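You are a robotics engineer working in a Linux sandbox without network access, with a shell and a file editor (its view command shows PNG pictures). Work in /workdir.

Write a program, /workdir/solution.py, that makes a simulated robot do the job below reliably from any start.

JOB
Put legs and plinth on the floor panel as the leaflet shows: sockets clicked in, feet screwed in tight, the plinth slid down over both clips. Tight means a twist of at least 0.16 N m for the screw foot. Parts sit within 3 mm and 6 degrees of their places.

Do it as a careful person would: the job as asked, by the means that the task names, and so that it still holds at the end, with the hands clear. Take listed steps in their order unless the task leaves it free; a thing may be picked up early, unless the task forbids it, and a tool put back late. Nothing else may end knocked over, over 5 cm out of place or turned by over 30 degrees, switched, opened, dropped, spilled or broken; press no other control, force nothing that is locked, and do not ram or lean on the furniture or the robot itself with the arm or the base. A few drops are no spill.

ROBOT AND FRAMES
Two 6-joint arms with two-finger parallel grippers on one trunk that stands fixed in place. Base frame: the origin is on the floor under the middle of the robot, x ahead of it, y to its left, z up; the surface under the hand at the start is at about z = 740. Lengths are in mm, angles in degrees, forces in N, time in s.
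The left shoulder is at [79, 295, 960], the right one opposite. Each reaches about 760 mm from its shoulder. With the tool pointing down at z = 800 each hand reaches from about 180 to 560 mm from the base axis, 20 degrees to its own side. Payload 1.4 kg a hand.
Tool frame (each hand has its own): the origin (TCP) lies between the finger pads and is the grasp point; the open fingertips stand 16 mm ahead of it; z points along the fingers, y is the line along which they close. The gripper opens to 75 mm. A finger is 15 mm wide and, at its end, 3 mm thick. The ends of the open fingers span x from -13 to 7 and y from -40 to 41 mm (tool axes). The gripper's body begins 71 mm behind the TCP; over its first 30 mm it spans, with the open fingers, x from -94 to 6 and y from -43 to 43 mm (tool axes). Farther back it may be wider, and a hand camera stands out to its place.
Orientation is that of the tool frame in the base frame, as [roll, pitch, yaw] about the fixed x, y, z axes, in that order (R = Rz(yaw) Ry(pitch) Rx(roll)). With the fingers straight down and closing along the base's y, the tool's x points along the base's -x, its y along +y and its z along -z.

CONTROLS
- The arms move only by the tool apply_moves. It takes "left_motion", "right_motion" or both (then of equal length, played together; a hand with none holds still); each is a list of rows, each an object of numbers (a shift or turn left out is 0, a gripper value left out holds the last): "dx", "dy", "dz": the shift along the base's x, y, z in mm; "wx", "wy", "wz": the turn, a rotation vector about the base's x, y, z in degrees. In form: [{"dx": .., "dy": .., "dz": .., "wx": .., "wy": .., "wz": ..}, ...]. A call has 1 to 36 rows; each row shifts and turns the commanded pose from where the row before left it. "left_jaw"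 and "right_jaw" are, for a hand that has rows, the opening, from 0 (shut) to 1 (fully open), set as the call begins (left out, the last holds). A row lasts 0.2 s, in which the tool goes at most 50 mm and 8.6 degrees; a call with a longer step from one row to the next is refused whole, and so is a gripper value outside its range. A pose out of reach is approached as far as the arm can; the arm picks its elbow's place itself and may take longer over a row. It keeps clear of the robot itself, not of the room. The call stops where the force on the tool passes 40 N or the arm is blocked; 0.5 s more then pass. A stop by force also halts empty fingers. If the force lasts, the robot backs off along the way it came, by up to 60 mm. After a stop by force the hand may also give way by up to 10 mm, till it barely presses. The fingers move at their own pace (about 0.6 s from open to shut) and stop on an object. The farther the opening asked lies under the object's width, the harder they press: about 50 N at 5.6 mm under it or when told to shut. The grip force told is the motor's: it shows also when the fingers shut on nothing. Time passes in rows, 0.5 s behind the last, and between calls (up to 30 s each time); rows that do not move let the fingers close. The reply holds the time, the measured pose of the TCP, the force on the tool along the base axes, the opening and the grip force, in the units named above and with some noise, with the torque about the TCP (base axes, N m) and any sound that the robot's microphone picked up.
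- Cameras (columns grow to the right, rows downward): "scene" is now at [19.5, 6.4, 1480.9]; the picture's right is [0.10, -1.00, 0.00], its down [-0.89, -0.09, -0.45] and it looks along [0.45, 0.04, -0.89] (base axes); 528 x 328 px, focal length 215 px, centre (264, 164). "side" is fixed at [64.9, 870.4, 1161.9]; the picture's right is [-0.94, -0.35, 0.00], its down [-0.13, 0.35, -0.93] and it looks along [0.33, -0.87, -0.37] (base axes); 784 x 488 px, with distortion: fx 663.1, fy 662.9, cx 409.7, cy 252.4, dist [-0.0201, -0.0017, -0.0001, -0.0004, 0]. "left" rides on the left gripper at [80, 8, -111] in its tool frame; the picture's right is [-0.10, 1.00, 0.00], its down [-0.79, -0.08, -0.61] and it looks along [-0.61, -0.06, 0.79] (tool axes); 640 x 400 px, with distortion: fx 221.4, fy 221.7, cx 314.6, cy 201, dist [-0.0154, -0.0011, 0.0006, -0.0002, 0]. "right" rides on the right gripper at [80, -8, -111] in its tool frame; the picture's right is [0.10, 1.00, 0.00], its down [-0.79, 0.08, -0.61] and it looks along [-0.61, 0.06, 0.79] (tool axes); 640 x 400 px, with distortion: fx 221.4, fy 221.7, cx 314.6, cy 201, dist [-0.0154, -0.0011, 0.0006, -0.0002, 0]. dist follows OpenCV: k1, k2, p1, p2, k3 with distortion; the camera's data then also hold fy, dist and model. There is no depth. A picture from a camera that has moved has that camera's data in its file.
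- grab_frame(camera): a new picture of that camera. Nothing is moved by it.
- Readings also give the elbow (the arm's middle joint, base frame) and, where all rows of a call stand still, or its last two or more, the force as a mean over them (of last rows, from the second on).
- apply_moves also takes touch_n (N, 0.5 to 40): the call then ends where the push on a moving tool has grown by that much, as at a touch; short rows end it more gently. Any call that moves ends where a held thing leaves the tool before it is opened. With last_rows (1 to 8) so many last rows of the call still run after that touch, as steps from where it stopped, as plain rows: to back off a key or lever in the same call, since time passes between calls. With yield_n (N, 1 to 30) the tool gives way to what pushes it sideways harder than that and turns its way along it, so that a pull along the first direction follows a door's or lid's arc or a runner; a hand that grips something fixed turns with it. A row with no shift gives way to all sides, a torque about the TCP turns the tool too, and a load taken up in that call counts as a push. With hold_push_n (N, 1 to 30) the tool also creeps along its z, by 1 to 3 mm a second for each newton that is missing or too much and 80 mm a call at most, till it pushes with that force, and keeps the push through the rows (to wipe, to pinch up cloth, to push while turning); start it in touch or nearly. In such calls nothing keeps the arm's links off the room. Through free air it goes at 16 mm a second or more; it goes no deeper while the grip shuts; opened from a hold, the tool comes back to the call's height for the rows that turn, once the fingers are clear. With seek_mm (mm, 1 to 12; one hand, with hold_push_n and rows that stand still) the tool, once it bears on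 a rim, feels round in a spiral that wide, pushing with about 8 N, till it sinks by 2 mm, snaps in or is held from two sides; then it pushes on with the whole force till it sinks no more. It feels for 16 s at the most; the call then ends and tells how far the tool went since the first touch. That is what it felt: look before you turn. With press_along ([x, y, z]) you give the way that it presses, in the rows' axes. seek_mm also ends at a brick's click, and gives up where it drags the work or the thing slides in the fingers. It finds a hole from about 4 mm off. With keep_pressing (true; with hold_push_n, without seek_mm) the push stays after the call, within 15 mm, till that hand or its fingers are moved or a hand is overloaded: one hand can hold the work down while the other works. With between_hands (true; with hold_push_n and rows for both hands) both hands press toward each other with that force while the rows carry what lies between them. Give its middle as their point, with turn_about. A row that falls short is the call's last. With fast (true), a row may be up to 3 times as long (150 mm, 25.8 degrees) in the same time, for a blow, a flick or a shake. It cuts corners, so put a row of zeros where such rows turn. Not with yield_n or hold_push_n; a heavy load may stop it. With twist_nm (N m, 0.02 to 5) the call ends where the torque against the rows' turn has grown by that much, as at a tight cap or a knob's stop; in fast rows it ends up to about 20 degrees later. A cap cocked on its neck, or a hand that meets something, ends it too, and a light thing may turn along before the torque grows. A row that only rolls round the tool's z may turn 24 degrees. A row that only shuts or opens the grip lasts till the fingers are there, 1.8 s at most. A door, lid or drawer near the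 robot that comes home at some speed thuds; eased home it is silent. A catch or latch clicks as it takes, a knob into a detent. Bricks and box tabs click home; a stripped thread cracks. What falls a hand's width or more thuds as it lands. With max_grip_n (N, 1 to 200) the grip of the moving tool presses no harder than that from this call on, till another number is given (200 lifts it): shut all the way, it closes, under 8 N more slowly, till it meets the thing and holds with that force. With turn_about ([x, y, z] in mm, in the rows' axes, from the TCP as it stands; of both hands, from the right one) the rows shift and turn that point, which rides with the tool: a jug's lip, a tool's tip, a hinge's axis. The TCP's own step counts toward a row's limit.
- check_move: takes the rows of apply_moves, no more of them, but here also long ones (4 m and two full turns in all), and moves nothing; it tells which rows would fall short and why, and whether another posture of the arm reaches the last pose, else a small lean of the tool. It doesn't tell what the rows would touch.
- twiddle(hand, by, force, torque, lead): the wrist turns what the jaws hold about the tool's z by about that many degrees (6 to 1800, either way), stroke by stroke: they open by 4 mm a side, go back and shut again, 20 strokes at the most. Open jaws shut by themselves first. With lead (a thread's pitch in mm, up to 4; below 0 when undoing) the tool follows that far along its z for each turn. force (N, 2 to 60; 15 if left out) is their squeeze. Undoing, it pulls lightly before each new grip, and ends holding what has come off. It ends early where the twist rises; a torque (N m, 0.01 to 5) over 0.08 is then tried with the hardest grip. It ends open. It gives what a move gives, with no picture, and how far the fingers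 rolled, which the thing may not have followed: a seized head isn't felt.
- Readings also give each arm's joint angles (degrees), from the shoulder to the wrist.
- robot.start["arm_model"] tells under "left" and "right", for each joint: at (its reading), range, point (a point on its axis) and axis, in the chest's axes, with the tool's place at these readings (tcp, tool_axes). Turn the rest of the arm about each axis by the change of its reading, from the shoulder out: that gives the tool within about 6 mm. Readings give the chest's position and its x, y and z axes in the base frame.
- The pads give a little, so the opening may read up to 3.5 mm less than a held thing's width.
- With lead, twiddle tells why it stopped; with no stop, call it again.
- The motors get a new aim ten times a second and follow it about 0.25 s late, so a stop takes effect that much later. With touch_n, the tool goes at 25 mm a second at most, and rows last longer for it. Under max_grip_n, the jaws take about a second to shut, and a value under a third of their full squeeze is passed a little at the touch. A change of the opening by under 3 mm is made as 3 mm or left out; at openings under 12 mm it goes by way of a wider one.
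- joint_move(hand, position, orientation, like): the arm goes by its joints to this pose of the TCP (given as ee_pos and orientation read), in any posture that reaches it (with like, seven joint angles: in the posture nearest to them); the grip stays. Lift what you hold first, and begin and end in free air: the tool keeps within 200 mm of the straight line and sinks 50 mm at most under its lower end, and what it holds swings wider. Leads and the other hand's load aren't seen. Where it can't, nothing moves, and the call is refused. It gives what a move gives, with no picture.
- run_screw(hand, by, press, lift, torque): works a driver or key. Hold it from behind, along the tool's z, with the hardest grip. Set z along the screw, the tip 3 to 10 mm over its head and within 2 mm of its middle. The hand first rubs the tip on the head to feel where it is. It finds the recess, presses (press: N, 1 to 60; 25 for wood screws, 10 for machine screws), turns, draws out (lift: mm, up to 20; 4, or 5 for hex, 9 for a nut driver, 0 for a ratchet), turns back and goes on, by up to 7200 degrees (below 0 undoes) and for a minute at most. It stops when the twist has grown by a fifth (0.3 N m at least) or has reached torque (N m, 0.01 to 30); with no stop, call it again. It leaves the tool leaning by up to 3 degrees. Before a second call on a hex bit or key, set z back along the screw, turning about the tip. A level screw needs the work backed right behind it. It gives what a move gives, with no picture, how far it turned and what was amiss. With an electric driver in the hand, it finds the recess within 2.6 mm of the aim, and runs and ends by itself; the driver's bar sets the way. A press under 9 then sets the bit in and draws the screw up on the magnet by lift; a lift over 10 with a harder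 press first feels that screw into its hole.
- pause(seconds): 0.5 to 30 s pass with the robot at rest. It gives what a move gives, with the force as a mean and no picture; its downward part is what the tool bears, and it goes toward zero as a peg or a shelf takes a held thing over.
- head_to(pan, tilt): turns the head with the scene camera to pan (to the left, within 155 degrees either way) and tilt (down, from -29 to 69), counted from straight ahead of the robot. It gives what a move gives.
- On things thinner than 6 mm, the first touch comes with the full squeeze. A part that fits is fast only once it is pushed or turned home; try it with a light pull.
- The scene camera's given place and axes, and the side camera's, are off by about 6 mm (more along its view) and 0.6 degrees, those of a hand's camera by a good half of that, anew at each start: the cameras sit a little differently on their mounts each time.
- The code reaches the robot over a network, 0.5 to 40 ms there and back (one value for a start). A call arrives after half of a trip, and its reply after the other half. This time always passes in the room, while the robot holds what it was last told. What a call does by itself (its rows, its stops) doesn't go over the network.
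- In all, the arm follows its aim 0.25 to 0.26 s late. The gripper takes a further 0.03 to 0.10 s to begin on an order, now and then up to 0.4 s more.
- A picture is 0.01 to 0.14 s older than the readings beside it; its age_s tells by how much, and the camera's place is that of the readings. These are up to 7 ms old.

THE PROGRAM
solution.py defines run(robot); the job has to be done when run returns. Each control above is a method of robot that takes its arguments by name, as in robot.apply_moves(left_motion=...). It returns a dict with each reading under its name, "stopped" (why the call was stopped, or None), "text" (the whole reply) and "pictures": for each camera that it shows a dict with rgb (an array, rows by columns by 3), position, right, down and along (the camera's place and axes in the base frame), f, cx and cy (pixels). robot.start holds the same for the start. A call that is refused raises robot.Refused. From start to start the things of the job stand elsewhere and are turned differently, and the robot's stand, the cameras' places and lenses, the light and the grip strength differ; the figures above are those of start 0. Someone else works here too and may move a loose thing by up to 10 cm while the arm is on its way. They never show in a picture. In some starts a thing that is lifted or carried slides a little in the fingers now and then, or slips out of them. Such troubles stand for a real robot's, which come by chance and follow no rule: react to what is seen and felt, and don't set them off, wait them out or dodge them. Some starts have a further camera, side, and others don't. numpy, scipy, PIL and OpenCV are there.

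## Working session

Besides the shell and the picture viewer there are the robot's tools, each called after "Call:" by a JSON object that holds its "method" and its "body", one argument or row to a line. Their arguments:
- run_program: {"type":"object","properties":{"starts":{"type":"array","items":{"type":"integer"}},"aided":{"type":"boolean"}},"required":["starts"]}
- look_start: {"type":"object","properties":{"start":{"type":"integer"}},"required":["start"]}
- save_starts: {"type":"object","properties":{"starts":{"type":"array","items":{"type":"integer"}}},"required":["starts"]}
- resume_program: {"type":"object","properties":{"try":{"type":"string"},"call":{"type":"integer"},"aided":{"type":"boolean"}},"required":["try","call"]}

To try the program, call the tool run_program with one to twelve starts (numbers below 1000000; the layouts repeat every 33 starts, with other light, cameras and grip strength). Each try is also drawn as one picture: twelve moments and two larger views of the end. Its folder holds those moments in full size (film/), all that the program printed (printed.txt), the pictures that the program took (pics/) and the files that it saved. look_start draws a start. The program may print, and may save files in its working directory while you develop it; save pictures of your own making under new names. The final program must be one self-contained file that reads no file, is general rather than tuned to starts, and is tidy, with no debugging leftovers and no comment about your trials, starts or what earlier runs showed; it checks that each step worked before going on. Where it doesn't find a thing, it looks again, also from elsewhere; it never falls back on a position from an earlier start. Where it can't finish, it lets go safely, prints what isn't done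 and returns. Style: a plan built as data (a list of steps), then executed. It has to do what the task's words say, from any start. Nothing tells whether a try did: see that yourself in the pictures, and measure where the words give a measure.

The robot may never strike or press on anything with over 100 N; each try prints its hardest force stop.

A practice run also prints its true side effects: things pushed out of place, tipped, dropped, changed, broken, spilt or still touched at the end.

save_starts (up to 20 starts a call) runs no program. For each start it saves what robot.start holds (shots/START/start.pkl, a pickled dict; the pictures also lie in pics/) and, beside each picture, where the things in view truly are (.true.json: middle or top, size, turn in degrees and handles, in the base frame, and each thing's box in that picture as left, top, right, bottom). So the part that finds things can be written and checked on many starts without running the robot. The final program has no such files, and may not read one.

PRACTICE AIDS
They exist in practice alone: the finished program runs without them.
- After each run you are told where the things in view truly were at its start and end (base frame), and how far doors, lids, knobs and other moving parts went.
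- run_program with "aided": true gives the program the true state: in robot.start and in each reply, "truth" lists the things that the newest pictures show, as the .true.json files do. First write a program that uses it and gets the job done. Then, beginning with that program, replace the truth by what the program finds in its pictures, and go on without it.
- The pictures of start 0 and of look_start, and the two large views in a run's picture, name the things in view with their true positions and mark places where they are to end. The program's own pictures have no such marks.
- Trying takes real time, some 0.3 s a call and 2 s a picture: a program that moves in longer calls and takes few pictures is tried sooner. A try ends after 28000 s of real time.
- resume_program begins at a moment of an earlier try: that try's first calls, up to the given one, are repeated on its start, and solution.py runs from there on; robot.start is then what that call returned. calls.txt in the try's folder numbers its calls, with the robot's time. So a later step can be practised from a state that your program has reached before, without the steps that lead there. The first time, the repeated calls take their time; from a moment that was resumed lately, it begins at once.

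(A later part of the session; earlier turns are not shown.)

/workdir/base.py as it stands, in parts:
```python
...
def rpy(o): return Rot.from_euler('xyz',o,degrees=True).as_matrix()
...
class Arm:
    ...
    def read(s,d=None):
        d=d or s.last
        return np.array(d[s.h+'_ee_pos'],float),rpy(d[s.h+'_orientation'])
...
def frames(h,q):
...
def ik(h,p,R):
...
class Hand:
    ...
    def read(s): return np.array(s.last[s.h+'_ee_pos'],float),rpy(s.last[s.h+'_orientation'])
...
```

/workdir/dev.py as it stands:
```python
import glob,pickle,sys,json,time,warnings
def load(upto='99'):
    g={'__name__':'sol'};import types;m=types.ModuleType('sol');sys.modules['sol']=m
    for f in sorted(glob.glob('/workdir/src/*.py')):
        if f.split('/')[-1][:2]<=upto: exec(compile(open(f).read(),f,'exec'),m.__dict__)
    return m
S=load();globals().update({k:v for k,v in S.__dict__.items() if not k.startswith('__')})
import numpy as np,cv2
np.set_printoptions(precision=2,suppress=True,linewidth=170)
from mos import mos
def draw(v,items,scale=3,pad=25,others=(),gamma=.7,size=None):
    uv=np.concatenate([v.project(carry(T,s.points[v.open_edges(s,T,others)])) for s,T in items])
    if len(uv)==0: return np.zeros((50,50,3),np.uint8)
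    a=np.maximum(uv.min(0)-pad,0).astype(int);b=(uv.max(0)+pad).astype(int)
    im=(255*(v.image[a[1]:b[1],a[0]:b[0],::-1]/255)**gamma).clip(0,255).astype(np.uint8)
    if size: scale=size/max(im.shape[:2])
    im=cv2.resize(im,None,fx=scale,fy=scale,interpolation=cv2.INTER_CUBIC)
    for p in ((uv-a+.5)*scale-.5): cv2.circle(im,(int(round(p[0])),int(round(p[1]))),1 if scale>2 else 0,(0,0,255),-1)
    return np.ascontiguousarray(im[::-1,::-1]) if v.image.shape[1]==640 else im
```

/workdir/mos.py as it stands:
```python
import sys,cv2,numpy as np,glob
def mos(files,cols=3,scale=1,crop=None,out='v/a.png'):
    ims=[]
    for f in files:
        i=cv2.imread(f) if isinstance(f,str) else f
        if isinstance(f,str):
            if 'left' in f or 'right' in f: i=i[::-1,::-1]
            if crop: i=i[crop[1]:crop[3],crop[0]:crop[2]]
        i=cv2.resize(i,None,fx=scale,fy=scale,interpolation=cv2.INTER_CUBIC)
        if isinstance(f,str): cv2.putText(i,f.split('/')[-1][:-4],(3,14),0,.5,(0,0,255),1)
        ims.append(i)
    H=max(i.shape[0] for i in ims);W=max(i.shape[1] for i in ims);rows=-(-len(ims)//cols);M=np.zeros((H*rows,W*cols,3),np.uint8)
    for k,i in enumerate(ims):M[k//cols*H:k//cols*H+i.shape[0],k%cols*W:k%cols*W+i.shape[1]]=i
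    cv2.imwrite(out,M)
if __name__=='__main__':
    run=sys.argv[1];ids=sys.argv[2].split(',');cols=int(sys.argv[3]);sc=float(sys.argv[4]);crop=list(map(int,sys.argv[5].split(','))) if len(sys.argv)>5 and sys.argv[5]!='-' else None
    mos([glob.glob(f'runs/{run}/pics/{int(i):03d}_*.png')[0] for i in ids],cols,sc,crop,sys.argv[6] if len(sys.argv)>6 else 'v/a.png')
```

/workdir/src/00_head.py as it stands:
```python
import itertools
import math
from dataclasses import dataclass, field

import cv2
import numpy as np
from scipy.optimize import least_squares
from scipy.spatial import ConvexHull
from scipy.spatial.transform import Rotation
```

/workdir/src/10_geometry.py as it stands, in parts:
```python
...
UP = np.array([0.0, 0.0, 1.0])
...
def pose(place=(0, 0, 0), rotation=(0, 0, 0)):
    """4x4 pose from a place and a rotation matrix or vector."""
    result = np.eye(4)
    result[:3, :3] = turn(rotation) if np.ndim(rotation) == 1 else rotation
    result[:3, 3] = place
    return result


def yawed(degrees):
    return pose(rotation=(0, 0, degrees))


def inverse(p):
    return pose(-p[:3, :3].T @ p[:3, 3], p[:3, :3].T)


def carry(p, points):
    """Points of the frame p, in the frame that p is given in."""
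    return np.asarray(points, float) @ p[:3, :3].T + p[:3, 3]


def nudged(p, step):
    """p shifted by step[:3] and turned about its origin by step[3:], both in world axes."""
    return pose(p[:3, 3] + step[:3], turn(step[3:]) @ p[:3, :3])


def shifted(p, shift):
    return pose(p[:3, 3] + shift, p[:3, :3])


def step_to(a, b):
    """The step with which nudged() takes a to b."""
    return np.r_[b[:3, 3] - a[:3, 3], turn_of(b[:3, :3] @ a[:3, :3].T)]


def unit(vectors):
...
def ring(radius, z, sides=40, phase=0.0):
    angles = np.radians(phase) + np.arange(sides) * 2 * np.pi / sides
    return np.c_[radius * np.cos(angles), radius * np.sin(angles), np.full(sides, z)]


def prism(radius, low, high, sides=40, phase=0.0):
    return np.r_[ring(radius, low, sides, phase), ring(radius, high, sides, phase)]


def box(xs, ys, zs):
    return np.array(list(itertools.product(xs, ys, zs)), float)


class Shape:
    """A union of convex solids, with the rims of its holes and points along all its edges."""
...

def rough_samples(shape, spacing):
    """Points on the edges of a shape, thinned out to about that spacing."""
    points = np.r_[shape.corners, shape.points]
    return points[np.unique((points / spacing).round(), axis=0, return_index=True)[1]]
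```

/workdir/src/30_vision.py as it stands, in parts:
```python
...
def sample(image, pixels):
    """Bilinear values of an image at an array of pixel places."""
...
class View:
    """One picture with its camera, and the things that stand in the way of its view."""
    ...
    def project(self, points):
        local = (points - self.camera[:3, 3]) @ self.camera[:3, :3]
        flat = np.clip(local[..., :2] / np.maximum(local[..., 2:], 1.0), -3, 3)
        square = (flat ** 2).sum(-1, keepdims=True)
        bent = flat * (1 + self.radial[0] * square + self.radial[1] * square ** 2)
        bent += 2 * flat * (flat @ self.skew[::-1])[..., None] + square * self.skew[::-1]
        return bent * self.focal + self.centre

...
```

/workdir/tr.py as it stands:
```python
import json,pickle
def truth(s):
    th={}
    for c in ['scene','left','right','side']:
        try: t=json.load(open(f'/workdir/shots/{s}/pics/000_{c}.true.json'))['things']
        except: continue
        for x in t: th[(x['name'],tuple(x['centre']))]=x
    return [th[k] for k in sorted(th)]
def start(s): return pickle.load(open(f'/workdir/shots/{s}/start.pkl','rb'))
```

View /workdir/v/a.png

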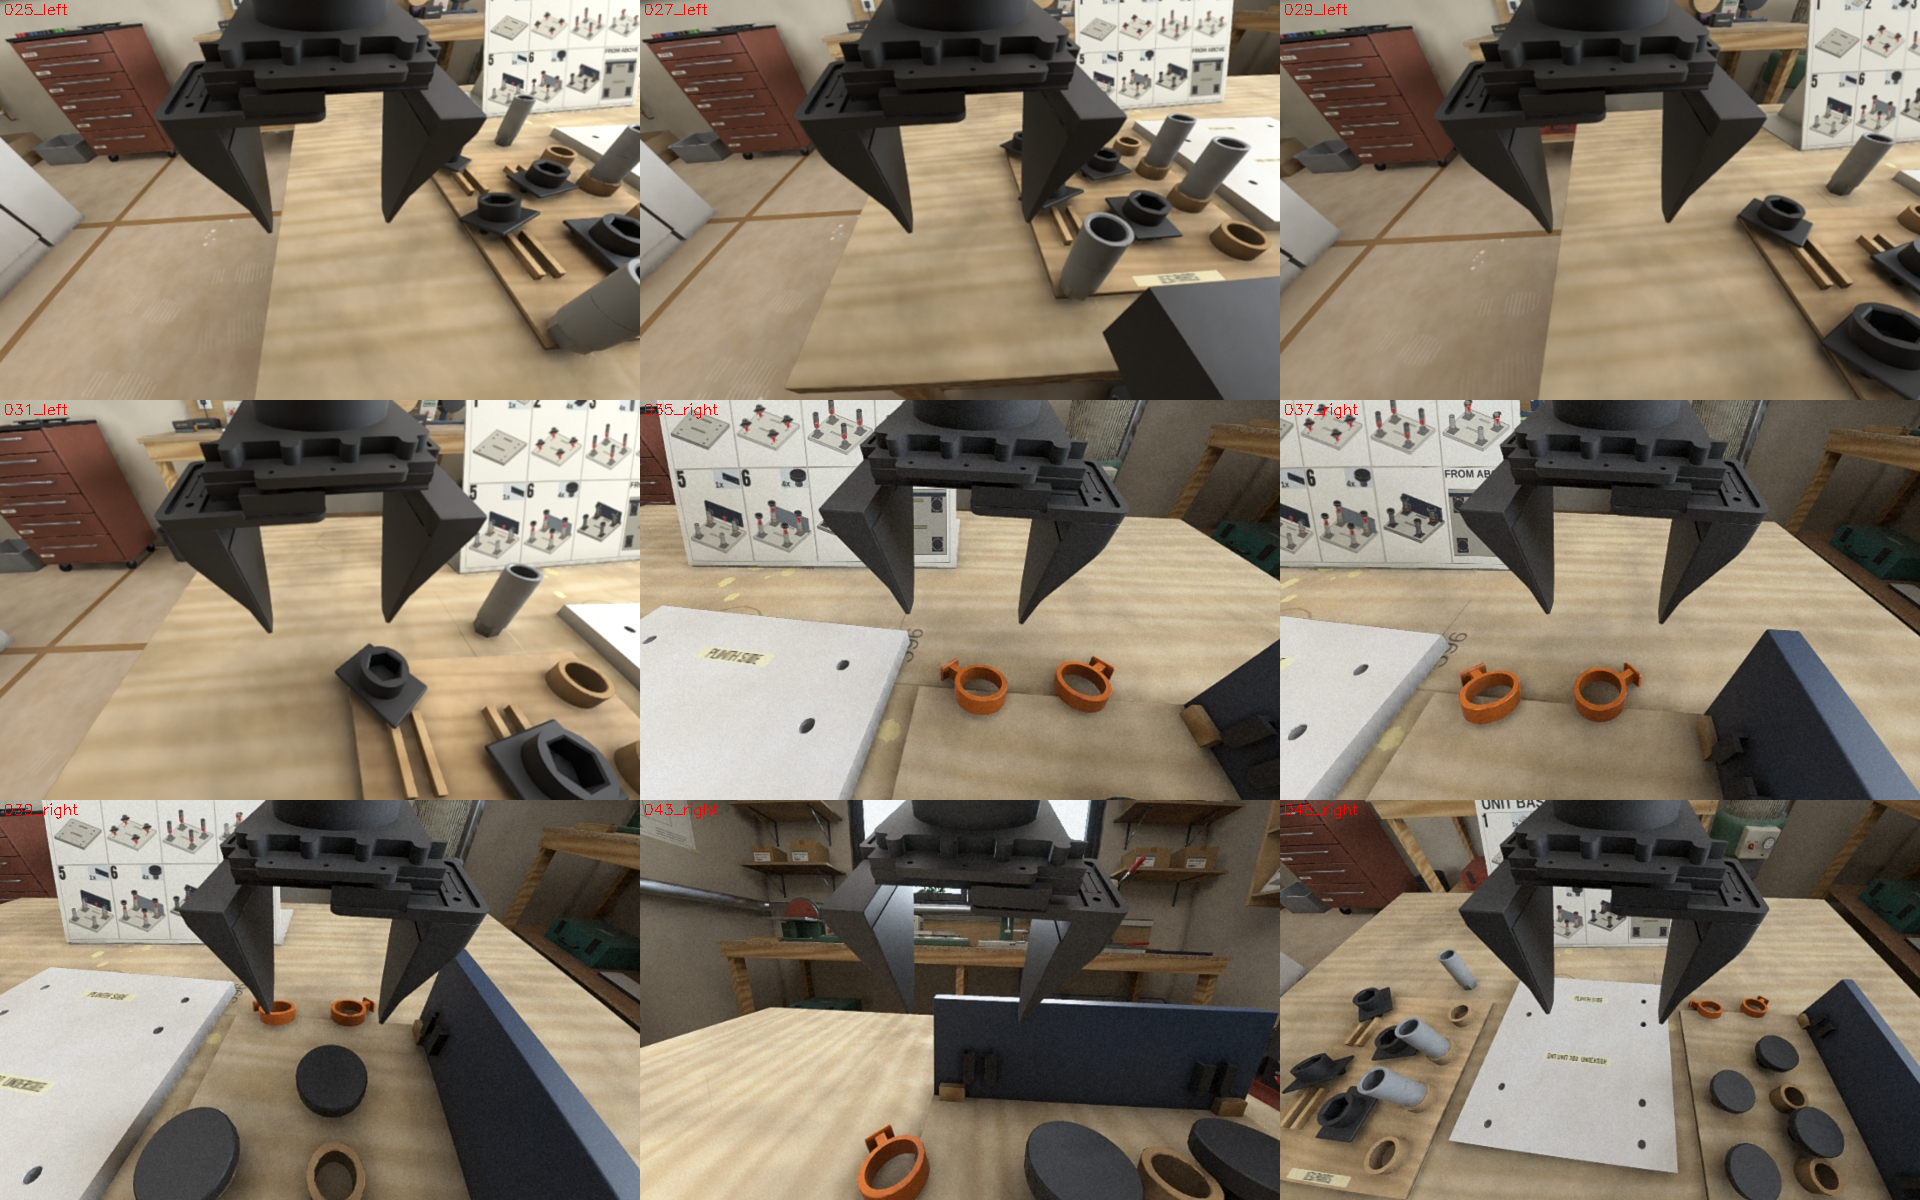

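```bash
cd /workdir; cat > t3.py <<'E'
from mos import *
def cr(run,i,x0,y0,x1,y1,s,g=.6):
    f=glob.glob(f'runs/{run}/pics/{i:03d}_*.png')[0];im=cv2.imread(f)
    if 'left' in f or 'right' in f: im=im[::-1,::-1]
    im=(255*(im[y0:y1,x0:x1]/255)**g).astype(np.uint8)
    return cv2.resize(im,None,fx=s,fy=s,interpolation=cv2.INTER_CUBIC)
if __name__=='__main__':
  mos([cr('004_start0',35,290,245,390,325,6),cr('004_start0',43,200,315,300,395,6),cr('004_start0',43,280,235,380,315,6,.45),cr('004_start0',43,530,240,630,320,6,.45),cr('004_start0',31,450,160,550,240,6),cr('004_start0',37,400,305,500,385,6,.45)],3)
E
python3 t3.py; cat cal3.py | head -30
```

```text
exec(open('base.py').read())
from scipy.optimize import least_squares
out=pickle.load(open('cal.pkl','rb'))
def grav(h,q):
    p,R,P,A=frames(h,q)
    C=[(P[1]+P[2])/2,(P[2]+P[3])/2,(P[3]+P[4])/2,P[4]+R[:,2]*30,P[4]+R[:,2]*75+R[:,0]*12];M=[1.47,.98,.47,.4,.7];J=[1,2,3,4,5]
    return np.array([sum(m*9.81e-3*np.cross(c-P[i],[0,0,-1])@A[i] for c,m,j in zip(C,M,J) if j>=i) for i in range(6)])
for run,D in out.items():
  for h in SIDE:
    d=[x for x in D if x[0]==h]
    G=np.array([grav(h,x[1]) for x in d]);Q=np.array([x[1] for x in d]);dq=np.sign(np.diff(Q,axis=0,prepend=Q[:1]))
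    def f(x,mode,raw=False):
        r=[]
        for (h_,q,R,p,R0,p0,n),g,s in zip(d,G,dq):
            t,T,_,_=frames(h,q);mp=T.T@(p0-t);mR=T.T@R0
            e=x[:6]+(x[12:18]*g if 'g' in mode else 0)+(x[18:24]*np.tanh(g/.05) if 'b' in mode else 0)+(x[30:36]*s if 'd' in mode else 0)+(x[36:42]*(q-Q.mean(0))/57 if 's' in mode else 0)
            t,T,_,_=frames(h,q+e);pp=t+T@(mp+x[6:9]);RR=T@rv(x[9:12])@mR
            B=rv(x[24:27]*([1,1,1] if 'B' in mode else [0,0,0]));c=np.array([60,300*SIDE[h],900]);pp=B@(pp-c)+c+x[27:30];RR=B@RR
            r.append(np.r_[pp-p,4*vr(RR@R.T)])
        if raw:return np.array(r)
        return np.r_[np.ravel(r),x[:6]/4,x[6:9]/4,x[9:12]/.5,x[12:24]/3,x[24:27]/1,x[27:30]/2,x[30:]/2]
    for mode in ['','g','gb','gbB','gbd','gbBs']:
        s=least_squares(f,np.zeros(42),args=(mode,),loss='soft_l1',max_nfev=15);r=f(s.x,mode,True);x=s.x
        print(run,h,mode,len(d),'med',np.median(abs(r),0)*1.48/[1,1,1,4,4,4])
        if mode in('gbd',):print('   off',x[:6],'mount',x[6:12],'\n   g',x[12:18],'b',x[18:24],'d',x[30:36],'t',x[27:30])
print(G.min(0),G.max(0))
```

View /workdir/v/a.png

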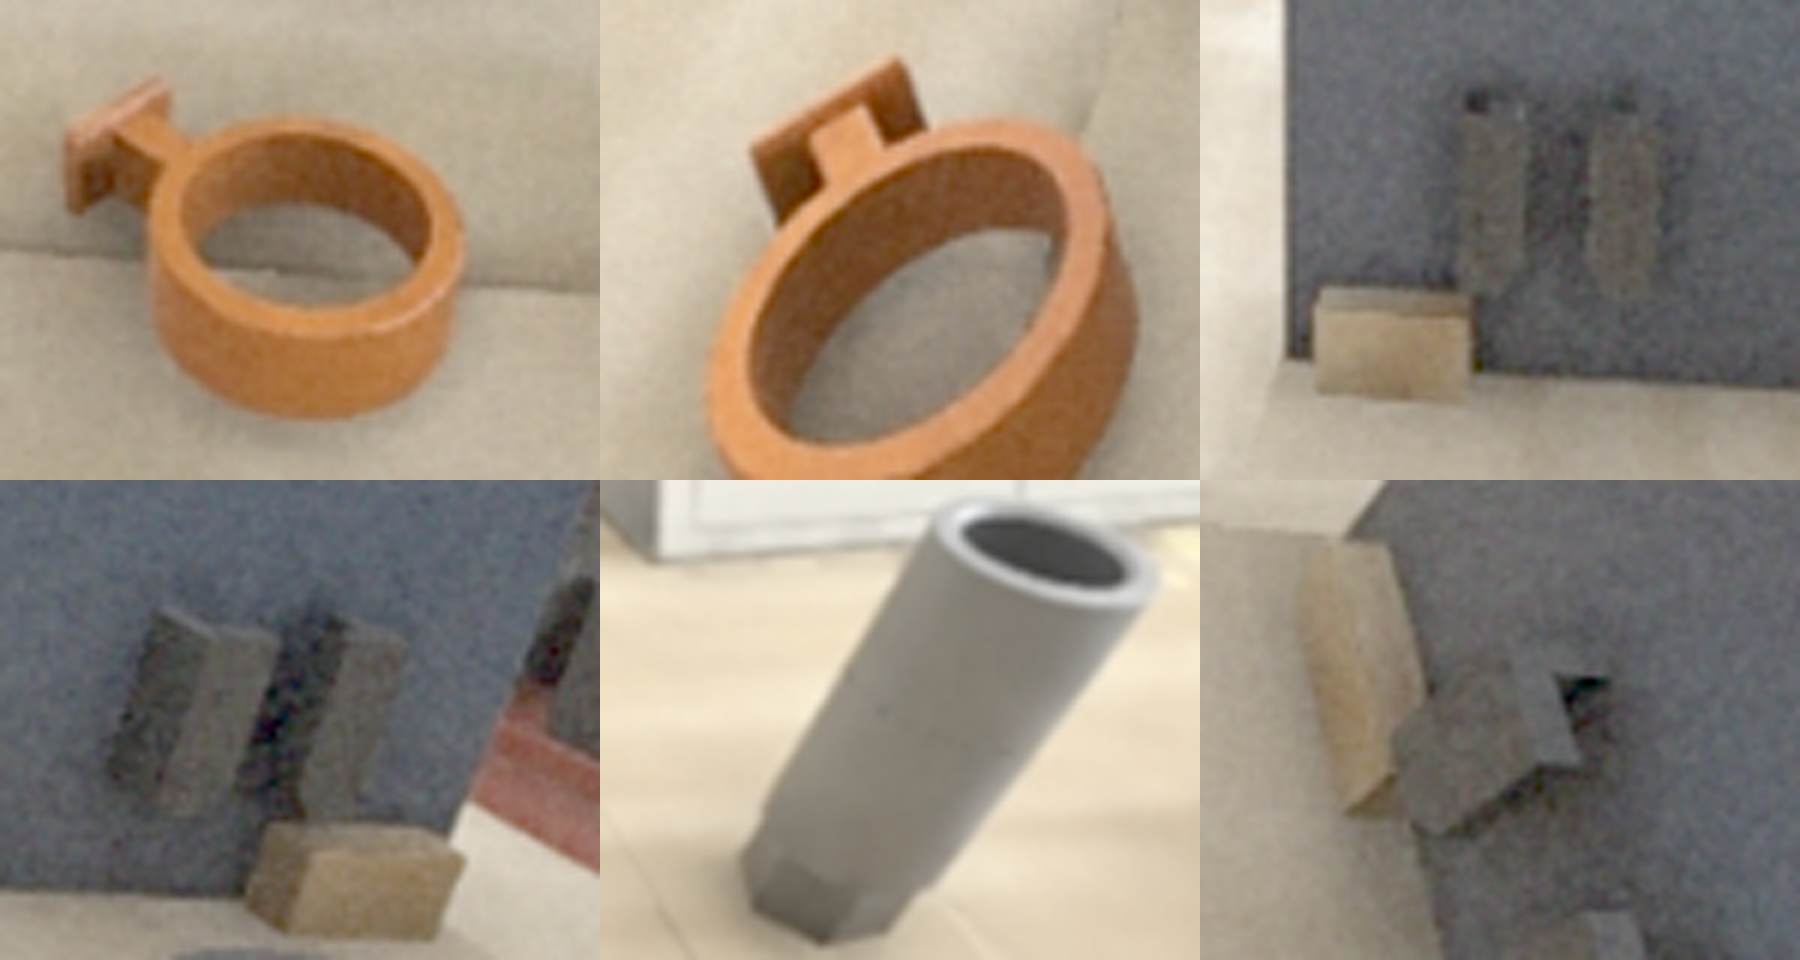

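```bash
cd /workdir; cat > t4.py <<'E'
from base import *
from tr import *
L=pickle.load(open('runs/007_start1/log.pkl','rb'))
X=[];Y=[]
for l in L:
    if l[0]!='go' or l[1]!='left':continue
    d=l[4];qc=ik('left',l[2],l[3]);q=ik('left',d['left_ee_pos'],rpy(d['left_orientation']))
    p,R,P,A=frames('left',q);F=np.array(d['left_force']);T=np.array(d['left_torque'])
    tau=np.array([np.cross(p-P[i],F)@A[i]/1000+T@A[i] for i in range(6)])
    X.append(np.radians(qc-q));Y.append(tau)
X=np.array(X);Y=np.array(Y)
for sl in (slice(3,95),slice(100,None)):
  for i in range(6):
    a=np.polyfit(X[sl,i],Y[sl,i],1);print(i,a,np.corrcoef(X[sl,i],Y[sl,i])[0,1].round(2),np.degrees(X[sl,i].std()).round(2),Y[sl,i].std().round(2))
print({tuple(t['foot_top_z']) for s in range(36) for t in truth(s) if t['name']=='floor panel'})
print({tuple(start(s)['chest position']) if 'chest position' in start(s) else 0 for s in range(36)}); print([k for k in start(0)])
print(start(0)['arm_model']['left'].keys())
E
python3 t4.py; grep -v "^go\|^fine" runs/006_start0/printed.txt | cut -c1-330 | head -30
```

```text
0 [-17.24   0.01] -0.2 0.14 0.2
1 [-16.99  -0.  ] -0.35 0.28 0.24
2 [-12.27   0.  ] -0.12 0.22 0.38
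3 [-8.53  0.03] -0.11 0.19 0.25
4 [ 4.35 -0.01] 0.12 0.17 0.1
5 [-4.65 -0.  ] -0.37 0.19 0.04
0 [-18.8   -0.01] -0.15 0.13 0.3
1 [-11.1   -0.04] -0.18 0.35 0.37
2 [-1.52 -0.12] -0.02 0.36 0.62
3 [-6.09 -0.09] -0.07 0.31 0.48
4 [ 3.8 -0. ] 0.15 0.22 0.1
5 [-2.53 -0.  ] -0.23 0.19 0.04
{(740.0, 758.0)}
{(-0.1, -0.1, 959.9), (0.1, -0.1, 959.9), (0.1, 0.0, 960.0), (0.2, -0.0, 960.0), (-0.0, -0.2, 960.0), (0.1, 0.0, 960.1), (-0.1, 0.0, 960.0), (0.0, 0.1, 960.1), (0.2, 0.0, 960.1), (0.1, 0.0, 959.9), (-0.2, 0.1, 960.0), (0.1, 0.3, 959.9), (-0.1, -0.0, 959.9), (-0.1, 0.1, 960.0), (-0.1, 0.1, 960.1), (0.0, -0.1, 960.0), (-0.1, 0.1, 959.9), (0.1, -0.2, 959.9), (0.1, 0.2, 960.0), (0.1, -0.1, 960.0), (0.0, 0.0, 960.0), (0.2, -0.1, 960.0), (0.0, -0.1, 959.9), (-0.0, -0.0, 960.1)}
['stopped', 'text', 'time', 'left_ee_pos', 'left_orientation', 'left_force', 'left_torque', 'left_opening', 'left_gripper_force', 'left_joint angles', 'left_elbow', 'right_ee_pos', 'right_orientation', 'right_force', 'right_torque', 'right_opening', 'right_gripper_force', 'right_joint angles', 'right_elbow', 'chest position', 'chest axes', 'head pan, tilt', 'pictures', 'arm_model']
dict_keys(['at', 'range', 'point', 'axis', 'slides', 'tcp', 'tool_axes'])
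grip l t24.1 [294.7 307.8 783.7] [ 0.1  0.1 -0. ] F [-0.5, -0.6, -0.5] T [-0.02, 0.0, 0.02] o 36.2 49.9 None []
raw l t78.3 [322.  104.  794.1] [-0.7 -0.2 -1.6] F [2.2, -0.8, 8.1] T [0.03, 0.16, -0.03] o 36.2 49.5 None ['the left tool went since the first touch: [-0.4, -1.0, 0.0]']
raw l t80.2 [321.5 103.6 793.6] [-0.8 -0.2 -1.9] F [-0.6, 1.8, 25.0] T [0.09, -0.35, 0.03] o 36.2 49.9 None []
raw l t81.3 [321.5 103.6 793.6] [-0.8 -0.2 -1.9] F [-0.3, 1.8, 25.0] T [0.07, -0.24, 0.01] o 36.2 49.6 None []
raw l t83.5 [321.6 103.8 793.7] [-0.8 -0.2 -1.8] F [0.7, 1.3, 20.3] T [0.1, 0.06, -0.01] o 36.2 49.9 None []
grip l t84.3 [319.7 105.8 787.2] [-0.9  0.5 -1.6] F [2.4, -2.2, -0.7] T [-0.03, -0.02, 0.02] o 52.4 0.1 stopped in row 1 (left hand): the force on the tool passed its limit at 52 N (the readings are from after the stop); the commanded pose is now the measured one ['stops so far: 1, the hardest at 52 N', 'stopped in row 1 (left h
```

```bash
cd /workdir; python3 - <<'E'
from tr import *
import numpy as np
s=start(0);print({k:v for k,v in s['pictures']['left'].items() if k!='rgb'});print(s['left_ee_pos'],s['left_orientation'],s['left_joint angles'])
from dev import *
sc=View(s['pictures']['scene']);sd=View(s['pictures']['side'])
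def ray(v,u):
    d=v.camera[:3,:3]@np.r_[(np.array(u)-v.centre)/v.focal,1];return v.camera[:3,3],d
def onz(v,u,z):
    p,d=ray(v,u);return p+d*(z-p[2])/d[2]
for z in (870,890,910): print(z,onz(sd,(486,379),z),onz(sd,(600,262),z),onz(sc,(82,299),z),onz(sc,(264,222),z),onz(sc,(442,328),z))
E
cat > t5.py <<'E'
from dev import *
from tr import *
ims=[]
for s in (0,1,6,9,10,13,19,23,4,11,15,20):
    v=View(start(s)['pictures']['scene']);g=np.stack(np.meshgrid(np.arange(700,-700,-3.),np.arange(1100,100,-3.)),-1)
    P=np.dstack([g[...,1],g[...,0],np.full(g.shape[:2],745.)]);im=sample(v.image,v.project(P))[...,::-1].astype(np.uint8).copy()
    for x in range(200,1100,100): cv2.line(im,(0,(1100-x)//3),(12,(1100-x)//3),(0,0,255));cv2.putText(im,str(x),(12,(1100-x)//3+4),0,.35,(0,0,255))
    for y in range(-600,700,200): cv2.putText(im,str(y),((700-y)//3-10,10),0,.35,(0,0,255))
    cv2.putText(im,str(s),(420,320),0,.7,(0,255,255),2);ims.append(im)
mos(ims,4)
E
python3 t5.py
```

```text
{'position': array([ 246. ,  231.4, 1106.4]), 'right': array([ 0.0955,  0.9955, -0.0014]), 'down': array([ 0.7948, -0.0753,  0.6022]), 'along': array([ 0.5993, -0.0586, -0.7984]), 'f': 221.4, 'cx': 314.6, 'cy': 201.0, 'fy': 221.7, 'dist': array([-0.0154, -0.0011,  0.0006, -0.0002,  0.    ]), 'model': 'radial', 'age_s': 0.045}
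[323.8, 223.1, 994.4] [180.0, -0.7, -179.9] [13.9, 10.5, 0.0, 90.0, 80.2, 89.8, 14.0]Traceback (most recent call last):
  File "<stdin>", line 5, in <module>
  File "/workdir/src/30_vision.py", line 19, in __init__
    self.centre = np.array([picture["cx"], picture["cy"]]) - PIXEL_CENTRE
                                                             ^^^^^^^^^^^^
NameError: name 'PIXEL_CENTRE' is not defined
Traceback (most recent call last):
  File "/workdir/t5.py", line 5, in <module>
    v=View(start(s)['pictures']['scene']);g=np.stack(np.meshgrid(np.arange(700,-700,-3.),np.arange(1100,100,-3.)),-1)
  File "/workdir/src/30_vision.py", line 19, in __init__
    self.centre = np.array([picture["cx"], picture["cy"]]) - PIXEL_CENTRE
                                                             ^^^^^^^^^^^^
NameError: name 'PIXEL_CENTRE' is not defined
```

View /workdir/v/a.png

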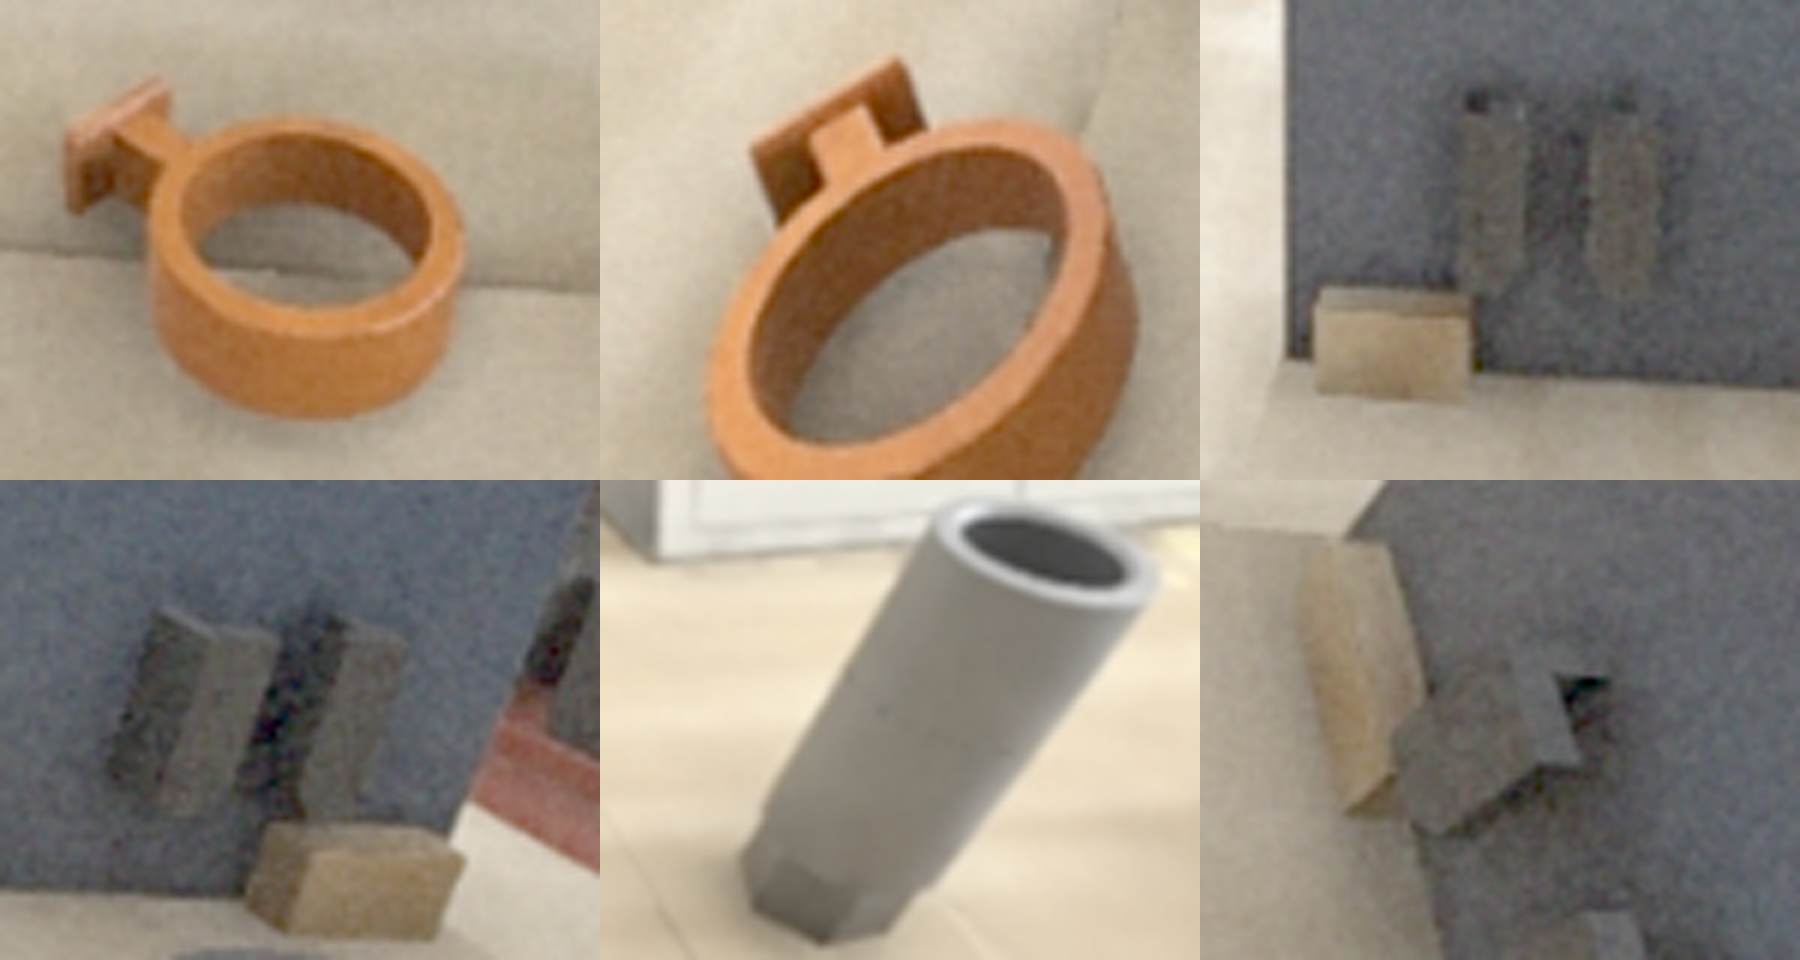

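```bash
cd /workdir; sed -i 's/ - PIXEL_CENTRE//' src/30_vision.py; python3 - <<'E'
from tr import *
import numpy as np
s=start(0)
from dev import *
sc=View(s['pictures']['scene']);sd=View(s['pictures']['side'])
def ray(v,u):
    d=v.camera[:3,:3]@np.r_[(np.array(u)-v.centre)/v.focal,1];return v.camera[:3,3],d
def onz(v,u,z):
    p,d=ray(v,u);return p+d*(z-p[2])/d[2]
for z in (870,890,910): print(z,onz(sd,(486,379),z),onz(sd,(600,262),z),onz(sc,(82,299),z),onz(sc,(264,222),z),onz(sc,(442,328),z))
E
python3 t5.py
```

```text
870 [169.92 420.15 870.  ] [109.99 134.38 870.  ] [-77.49 438.95 870.  ] [147.53  18.76 870.  ] [ -52.32 -411.35  870.  ]
890 [162.72 451.   890.  ] [106.9  184.81 890.  ] [-74.32 424.79 890.  ] [143.34  18.35 890.  ] [ -49.97 -397.67  890.  ]
910 [155.53 481.85 910.  ] [103.81 235.24 910.  ] [-71.14 410.63 910.  ] [139.15  17.95 910.  ] [ -47.62 -383.99  910.  ]
```

View /workdir/v/a.png

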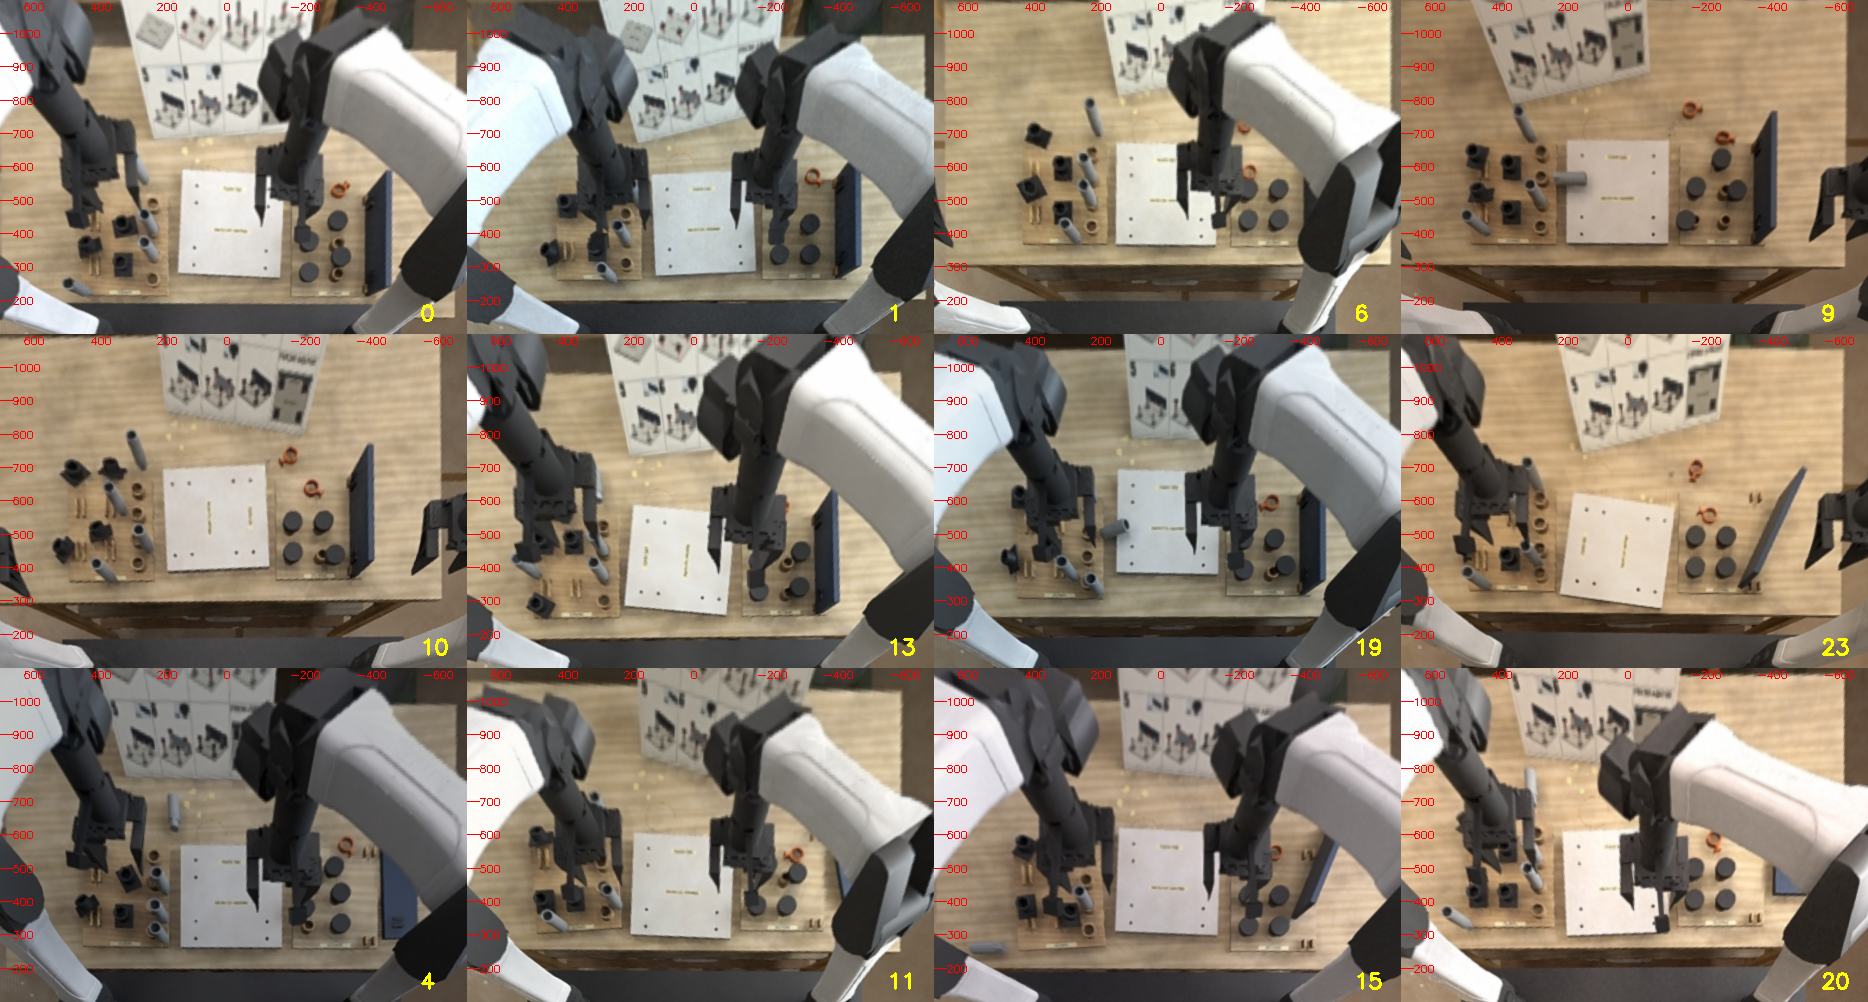

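```bash
cd /workdir; python3 - <<'E'
import re
s=open('src/10_geometry.py').read()
s=s.replace('''def inverse(p):
    return pose(-p[:3, :3].T @ p[:3, 3], p[:3, :3].T)


def carry(p, points):
    """Points of the frame p, in the frame that p is given in."""
    return np.asarray(points, float) @ p[:3, :3].T + p[:3, 3]
''','''def inverse(p):
    return np.linalg.inv(p)


def carry(p, points):
    """Points of the frame p (or of each of many frames), in the frame that p is given in."""
    origin = p[:3, 3] if p.ndim == 2 else p[..., None, :3, 3]
    return np.asarray(points, float) @ np.swapaxes(p[..., :3, :3], -1, -2) + origin
''').replace('''def shifted(p, shift):
    return pose(p[:3, 3] + shift, p[:3, :3])
''','''def shifted(p, shift):
    result = p.copy()
    result[..., :3, 3] += shift
    return result


def raised(p, height):
    return shifted(p, UP * height)
''')
s=s[:s.index('def rough_samples')]+'''def surface_points(vertices, spacing):
    """Points on the faces of a convex solid, about that far apart."""
    hull, points = ConvexHull(vertices), []
    for a, b, c in vertices[hull.simplices]:
        count = math.ceil(2 * max(np.linalg.norm([b - a, c - a, c - b], axis=1)) / spacing)
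        points += [a + (i * (b - a) + j * (c - a)) / count for i in range(count + 1) for j in range(count + 1 - i)]
    points = np.r_[vertices[hull.vertices], points]
    return points[np.unique((points / spacing).round(), axis=0, return_index=True)[1]]
'''
open('src/10_geometry.py','w').write(s)
E
cat > src/20_parts.py <<'E'
# ---------------------------------------------------------------- the parts
# Each part's frame has its z axis up as the part is to end, and its origin on the face that seats.

TABLE_Z, TRAY_Z, PANEL_Z = 740.0, 749.5, 758.0
LEG_PLACES = ((-105, 80), (105, 80), (-105, -100), (105, -100))  # the first two: plinth side (+y)
PEG_OFFSETS = (-25, 25)
PEG_LENGTH, PLATE, BOSS_TOP = 10, 4, 26
HEX_LENGTH, TUBE_LENGTH = 18, 90
CLIP_HEIGHT, TAB_END = 14, 37
FOOT_HEIGHT, DISC = 42, 12
BOARD = 16

HOLES = np.array([(x, y + offset, 0) for x, y in LEG_PLACES for offset in PEG_OFFSETS], float)
PANEL = Shape([box((-149, 149), (-150, 150), (-18, 0))], [(ring(5, 0, 16) + hole, UP) for hole in HOLES], 5)
SOCKET = Shape(
    [box((-27, 27), (-35, 35), (0, PLATE)), prism(20.3, PLATE, BOSS_TOP),
     *(prism(4.5, -PEG_LENGTH, 0, 24) + (0, y, 0) for y in PEG_OFFSETS)],
    [(ring(16, BOSS_TOP, 6, 30), UP)])
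TUBE = Shape([prism(15, 0, HEX_LENGTH, 6, 30), prism(16.5, HEX_LENGTH, TUBE_LENGTH)], [(ring(12, TUBE_LENGTH), UP)])
CLIP = Shape(
    [prism(21, 0, CLIP_HEIGHT), box((-3, 3), (21, TAB_END - 3), (2, 12)), box((-9, 9), (TAB_END - 3, TAB_END), (0, 14))],
    [(ring(17, CLIP_HEIGHT), UP), (ring(17, 0), -UP)])
FOOT = Shape([prism(27, FOOT_HEIGHT - DISC, FOOT_HEIGHT), prism(11, 0, FOOT_HEIGHT - DISC)])
PLINTH = Shape(
    [box((-149, 149), (0, BOARD), (0, 100)),
     *(box((x + side * 5, x + side * 15), (-9, 0), (12, 45)) for x in (-105, 105) for side in (-1, 1))], spacing=5)
E
cat > src/25_kinematics.py <<'E'
# ---------------------------------------------------------------- the arms' build

JOINT_LOW = np.array([-148, -88, 18, -88, 2, -118.0])
JOINT_HIGH = np.array([173, 118, 175, 88, 178, 118.0])
UPPER_ARM, FOREARM, WRIST_LINK = 264, (245, 60), 74
WRIST_IN_TOOL = np.array([-44, 0, -166.25])
DOWN = pose(rotation=(0, 180, 0))

FINGER_TIP = np.r_[box((-4, 6), (0, 3), (16,)), box((-25, 6), (0, 8), (-10,))]
FINGER = np.r_[box((-4, 6), (0, 3), (16,)), box((-46, 6), (0, 19), (-35,)), box((-50, 6), (0, 26), (-50, -62))]
FINGER_BACK = np.r_[box((-46,), (0, 19), (-35,)), box((-94, -46), (0, 26), (-50, -66))]
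PALM = box((-94, 8), (-45, 45), (-105, -68))
CAMERA_STALK = box((0, 97), (-24, 24), (-135, -94))


def pointing(yaw=0.0, pitch=0.0, roll=0.0):
    """Turn of a tool that points down, then leans sideways by roll and toward its yaw by pitch."""
    return yawed(yaw) @ pose(rotation=(0, -pitch, 0)) @ pose(rotation=(roll, 0, 0)) @ DOWN


def both_fingers(points, opening):
    one = points + (0, opening / 2, 0)
    return [one, one * (1, -1, 1)]


@functools.cache
def hand_shape(opening):
    return Shape([*both_fingers(FINGER, opening), *both_fingers(FINGER_BACK, opening), PALM], spacing=50)


def link_poses(side, joints):
    """For joint readings (n x 6): the tool's poses, and the places of shoulder, elbow and both wrist joints."""
    q = np.atleast_2d(joints)
    azimuth = np.radians(-side * q[:, 0])
    outward = np.c_[np.cos(azimuth), np.sin(azimuth), np.zeros(len(q))]

    def link(out, up, lean):
        cos, sin = np.cos(np.radians(lean))[:, None], np.sin(np.radians(lean))[:, None]
        return outward * (out * cos + up * sin) + UP * (up * cos - out * sin)

    lean = q[:, 1:4].sum(1) - 180
    shoulder = (60, 300 * side, 960) + 20 * outward
    elbow = shoulder + link(0, UPPER_ARM, q[:, 1])
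    knuckle = elbow + link(*FOREARM, q[:, 1] + q[:, 2] - 90)
    wrist = knuckle + link(0, -WRIST_LINK, lean)
    angles = np.c_[-side * q[:, 0], lean, side * (q[:, 4] - 90)]
    axes = Rotation.from_euler("ZYX", angles, True) * Rotation.from_rotvec(np.outer(side * q[:, 5], UP), True)
    tool = np.tile(np.eye(4), (len(q), 1, 1))
    tool[:, :3, :3] = axes.as_matrix() @ DOWN[:3, :3]
    tool[:, :3, 3] = wrist - tool[:, :3, :3] @ WRIST_IN_TOOL
    return tool, np.stack([shoulder, elbow, knuckle, wrist], 1)


def read_pose(side, joints):
    """The tool's pose as the robot reckons it from the joint readings."""
    tool = link_poses(side, joints)[0]
    return tool if np.ndim(joints) == 2 else tool[0]


def read_joints(side, tool):
    """The inverse of read_pose. Out of reach, the elbow's angle comes out under its limit."""
    x, y, z = np.moveaxis(tool[..., :3, 3] + tool[..., :3, :3] @ WRIST_IN_TOOL - (60, 300 * side, 960), -1, 0)
    azimuth = np.arctan2(y, x)
    axes = tool[..., :3, :3] @ DOWN[:3, :3]
    cos, sin = np.cos(azimuth)[..., None], np.sin(azimuth)[..., None]
    out, across = cos * axes[..., 0, :] + sin * axes[..., 1, :], cos * axes[..., 1, :] - sin * axes[..., 0, :]
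    lean = np.arctan2(out[..., 2], axes[..., 2, 2])
    roll, spin = np.arcsin(np.clip(-across[..., 2], -1, 1)), np.arctan2(across[..., 0], across[..., 1])
    x, z = np.hypot(x, y) - 20 + WRIST_LINK * np.sin(lean), z + WRIST_LINK * np.cos(lean)
    span, forearm = np.hypot(x, z), np.hypot(*FOREARM)

    def corner(a, b, opposite):
        return np.arccos(np.clip((a ** 2 + b ** 2 - opposite ** 2) / (2 * a * b), -1, 1))

    shoulder = np.pi / 2 - np.arctan2(z, x) - corner(span, UPPER_ARM, forearm)
    elbow = np.pi - corner(UPPER_ARM, forearm, span) + math.atan2(FOREARM[1], FOREARM[0])
    return np.degrees(np.stack([-side * azimuth, shoulder, elbow, lean + np.pi - shoulder - elbow,
                                np.pi / 2 + side * roll, side * spin], -1))


def joint_room(joints):
    """Degrees left to the nearest joint limit."""
    return np.minimum(joints - JOINT_LOW, JOINT_HIGH - joints).min(-1)


class Build:
    """One arm as it truly is. Its errors: joint zeros, camera place and turn, base lean and place."""

    SPREAD = np.array([1.5, 1.5, 1.5, 3, 3, 3, 5, 5, 5, 0.6, 0.6, 0.6, 1, 1, 10, 10, 10])

    def __init__(self, side, stated_mount, errors=np.zeros(17)):
        self.side, self.stated_mount, self.errors = side, stated_mount, errors
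        self.mount = nudged(stated_mount, errors[6:12])
        foot = np.array([60, 300 * side, 900.0])
        self.stand = pose(foot + errors[14:], (*errors[12:14], 0)) @ pose(-foot)

    def with_errors(self, errors):
        return Build(self.side, self.stated_mount, errors)

    def tool(self, joints):
        return self.stand @ read_pose(self.side, joints + self.errors[:6])

    def camera(self, joints):
        return self.tool(joints) @ self.mount

    def joints(self, tool):
        return read_joints(self.side, inverse(self.stand) @ tool) - self.errors[:6]

    def links(self, joints):
        tool, places = link_poses(self.side, joints + self.errors[:6])
        return self.stand @ tool, carry(self.stand, places)
E
sed -i 's/^import itertools/import functools\nimport itertools/' src/00_head.py
python3 - <<'E'
from dev import *
import base
rng=np.random.default_rng(0)
q=rng.uniform([-60,-20,30,-80,20,-110],[60,90,120,80,160,110],(2000,6))
for s,h in ((1,'left'),(-1,'right')):
    T=read_pose(s,q);e=abs(read_joints(s,T)-q).max(1);print((e>1e-6).mean(),abs(pose(*base.frames(h,q[0])[:2])-T[0]).max(),abs(read_joints(s,T[0])-q[0]).max())
print([len(surface_points(v,s)) for v,s in((FINGER_TIP,6),(FINGER,12),(FINGER_BACK,14),(PALM,20),(CAMERA_STALK,18))])
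E
```

```text
0.035 1.1368683772161603e-13 360.0000000000001
0.035 1.1368683772161603e-13 360.0000000000001
[53, 68, 41, 78, 64]
```

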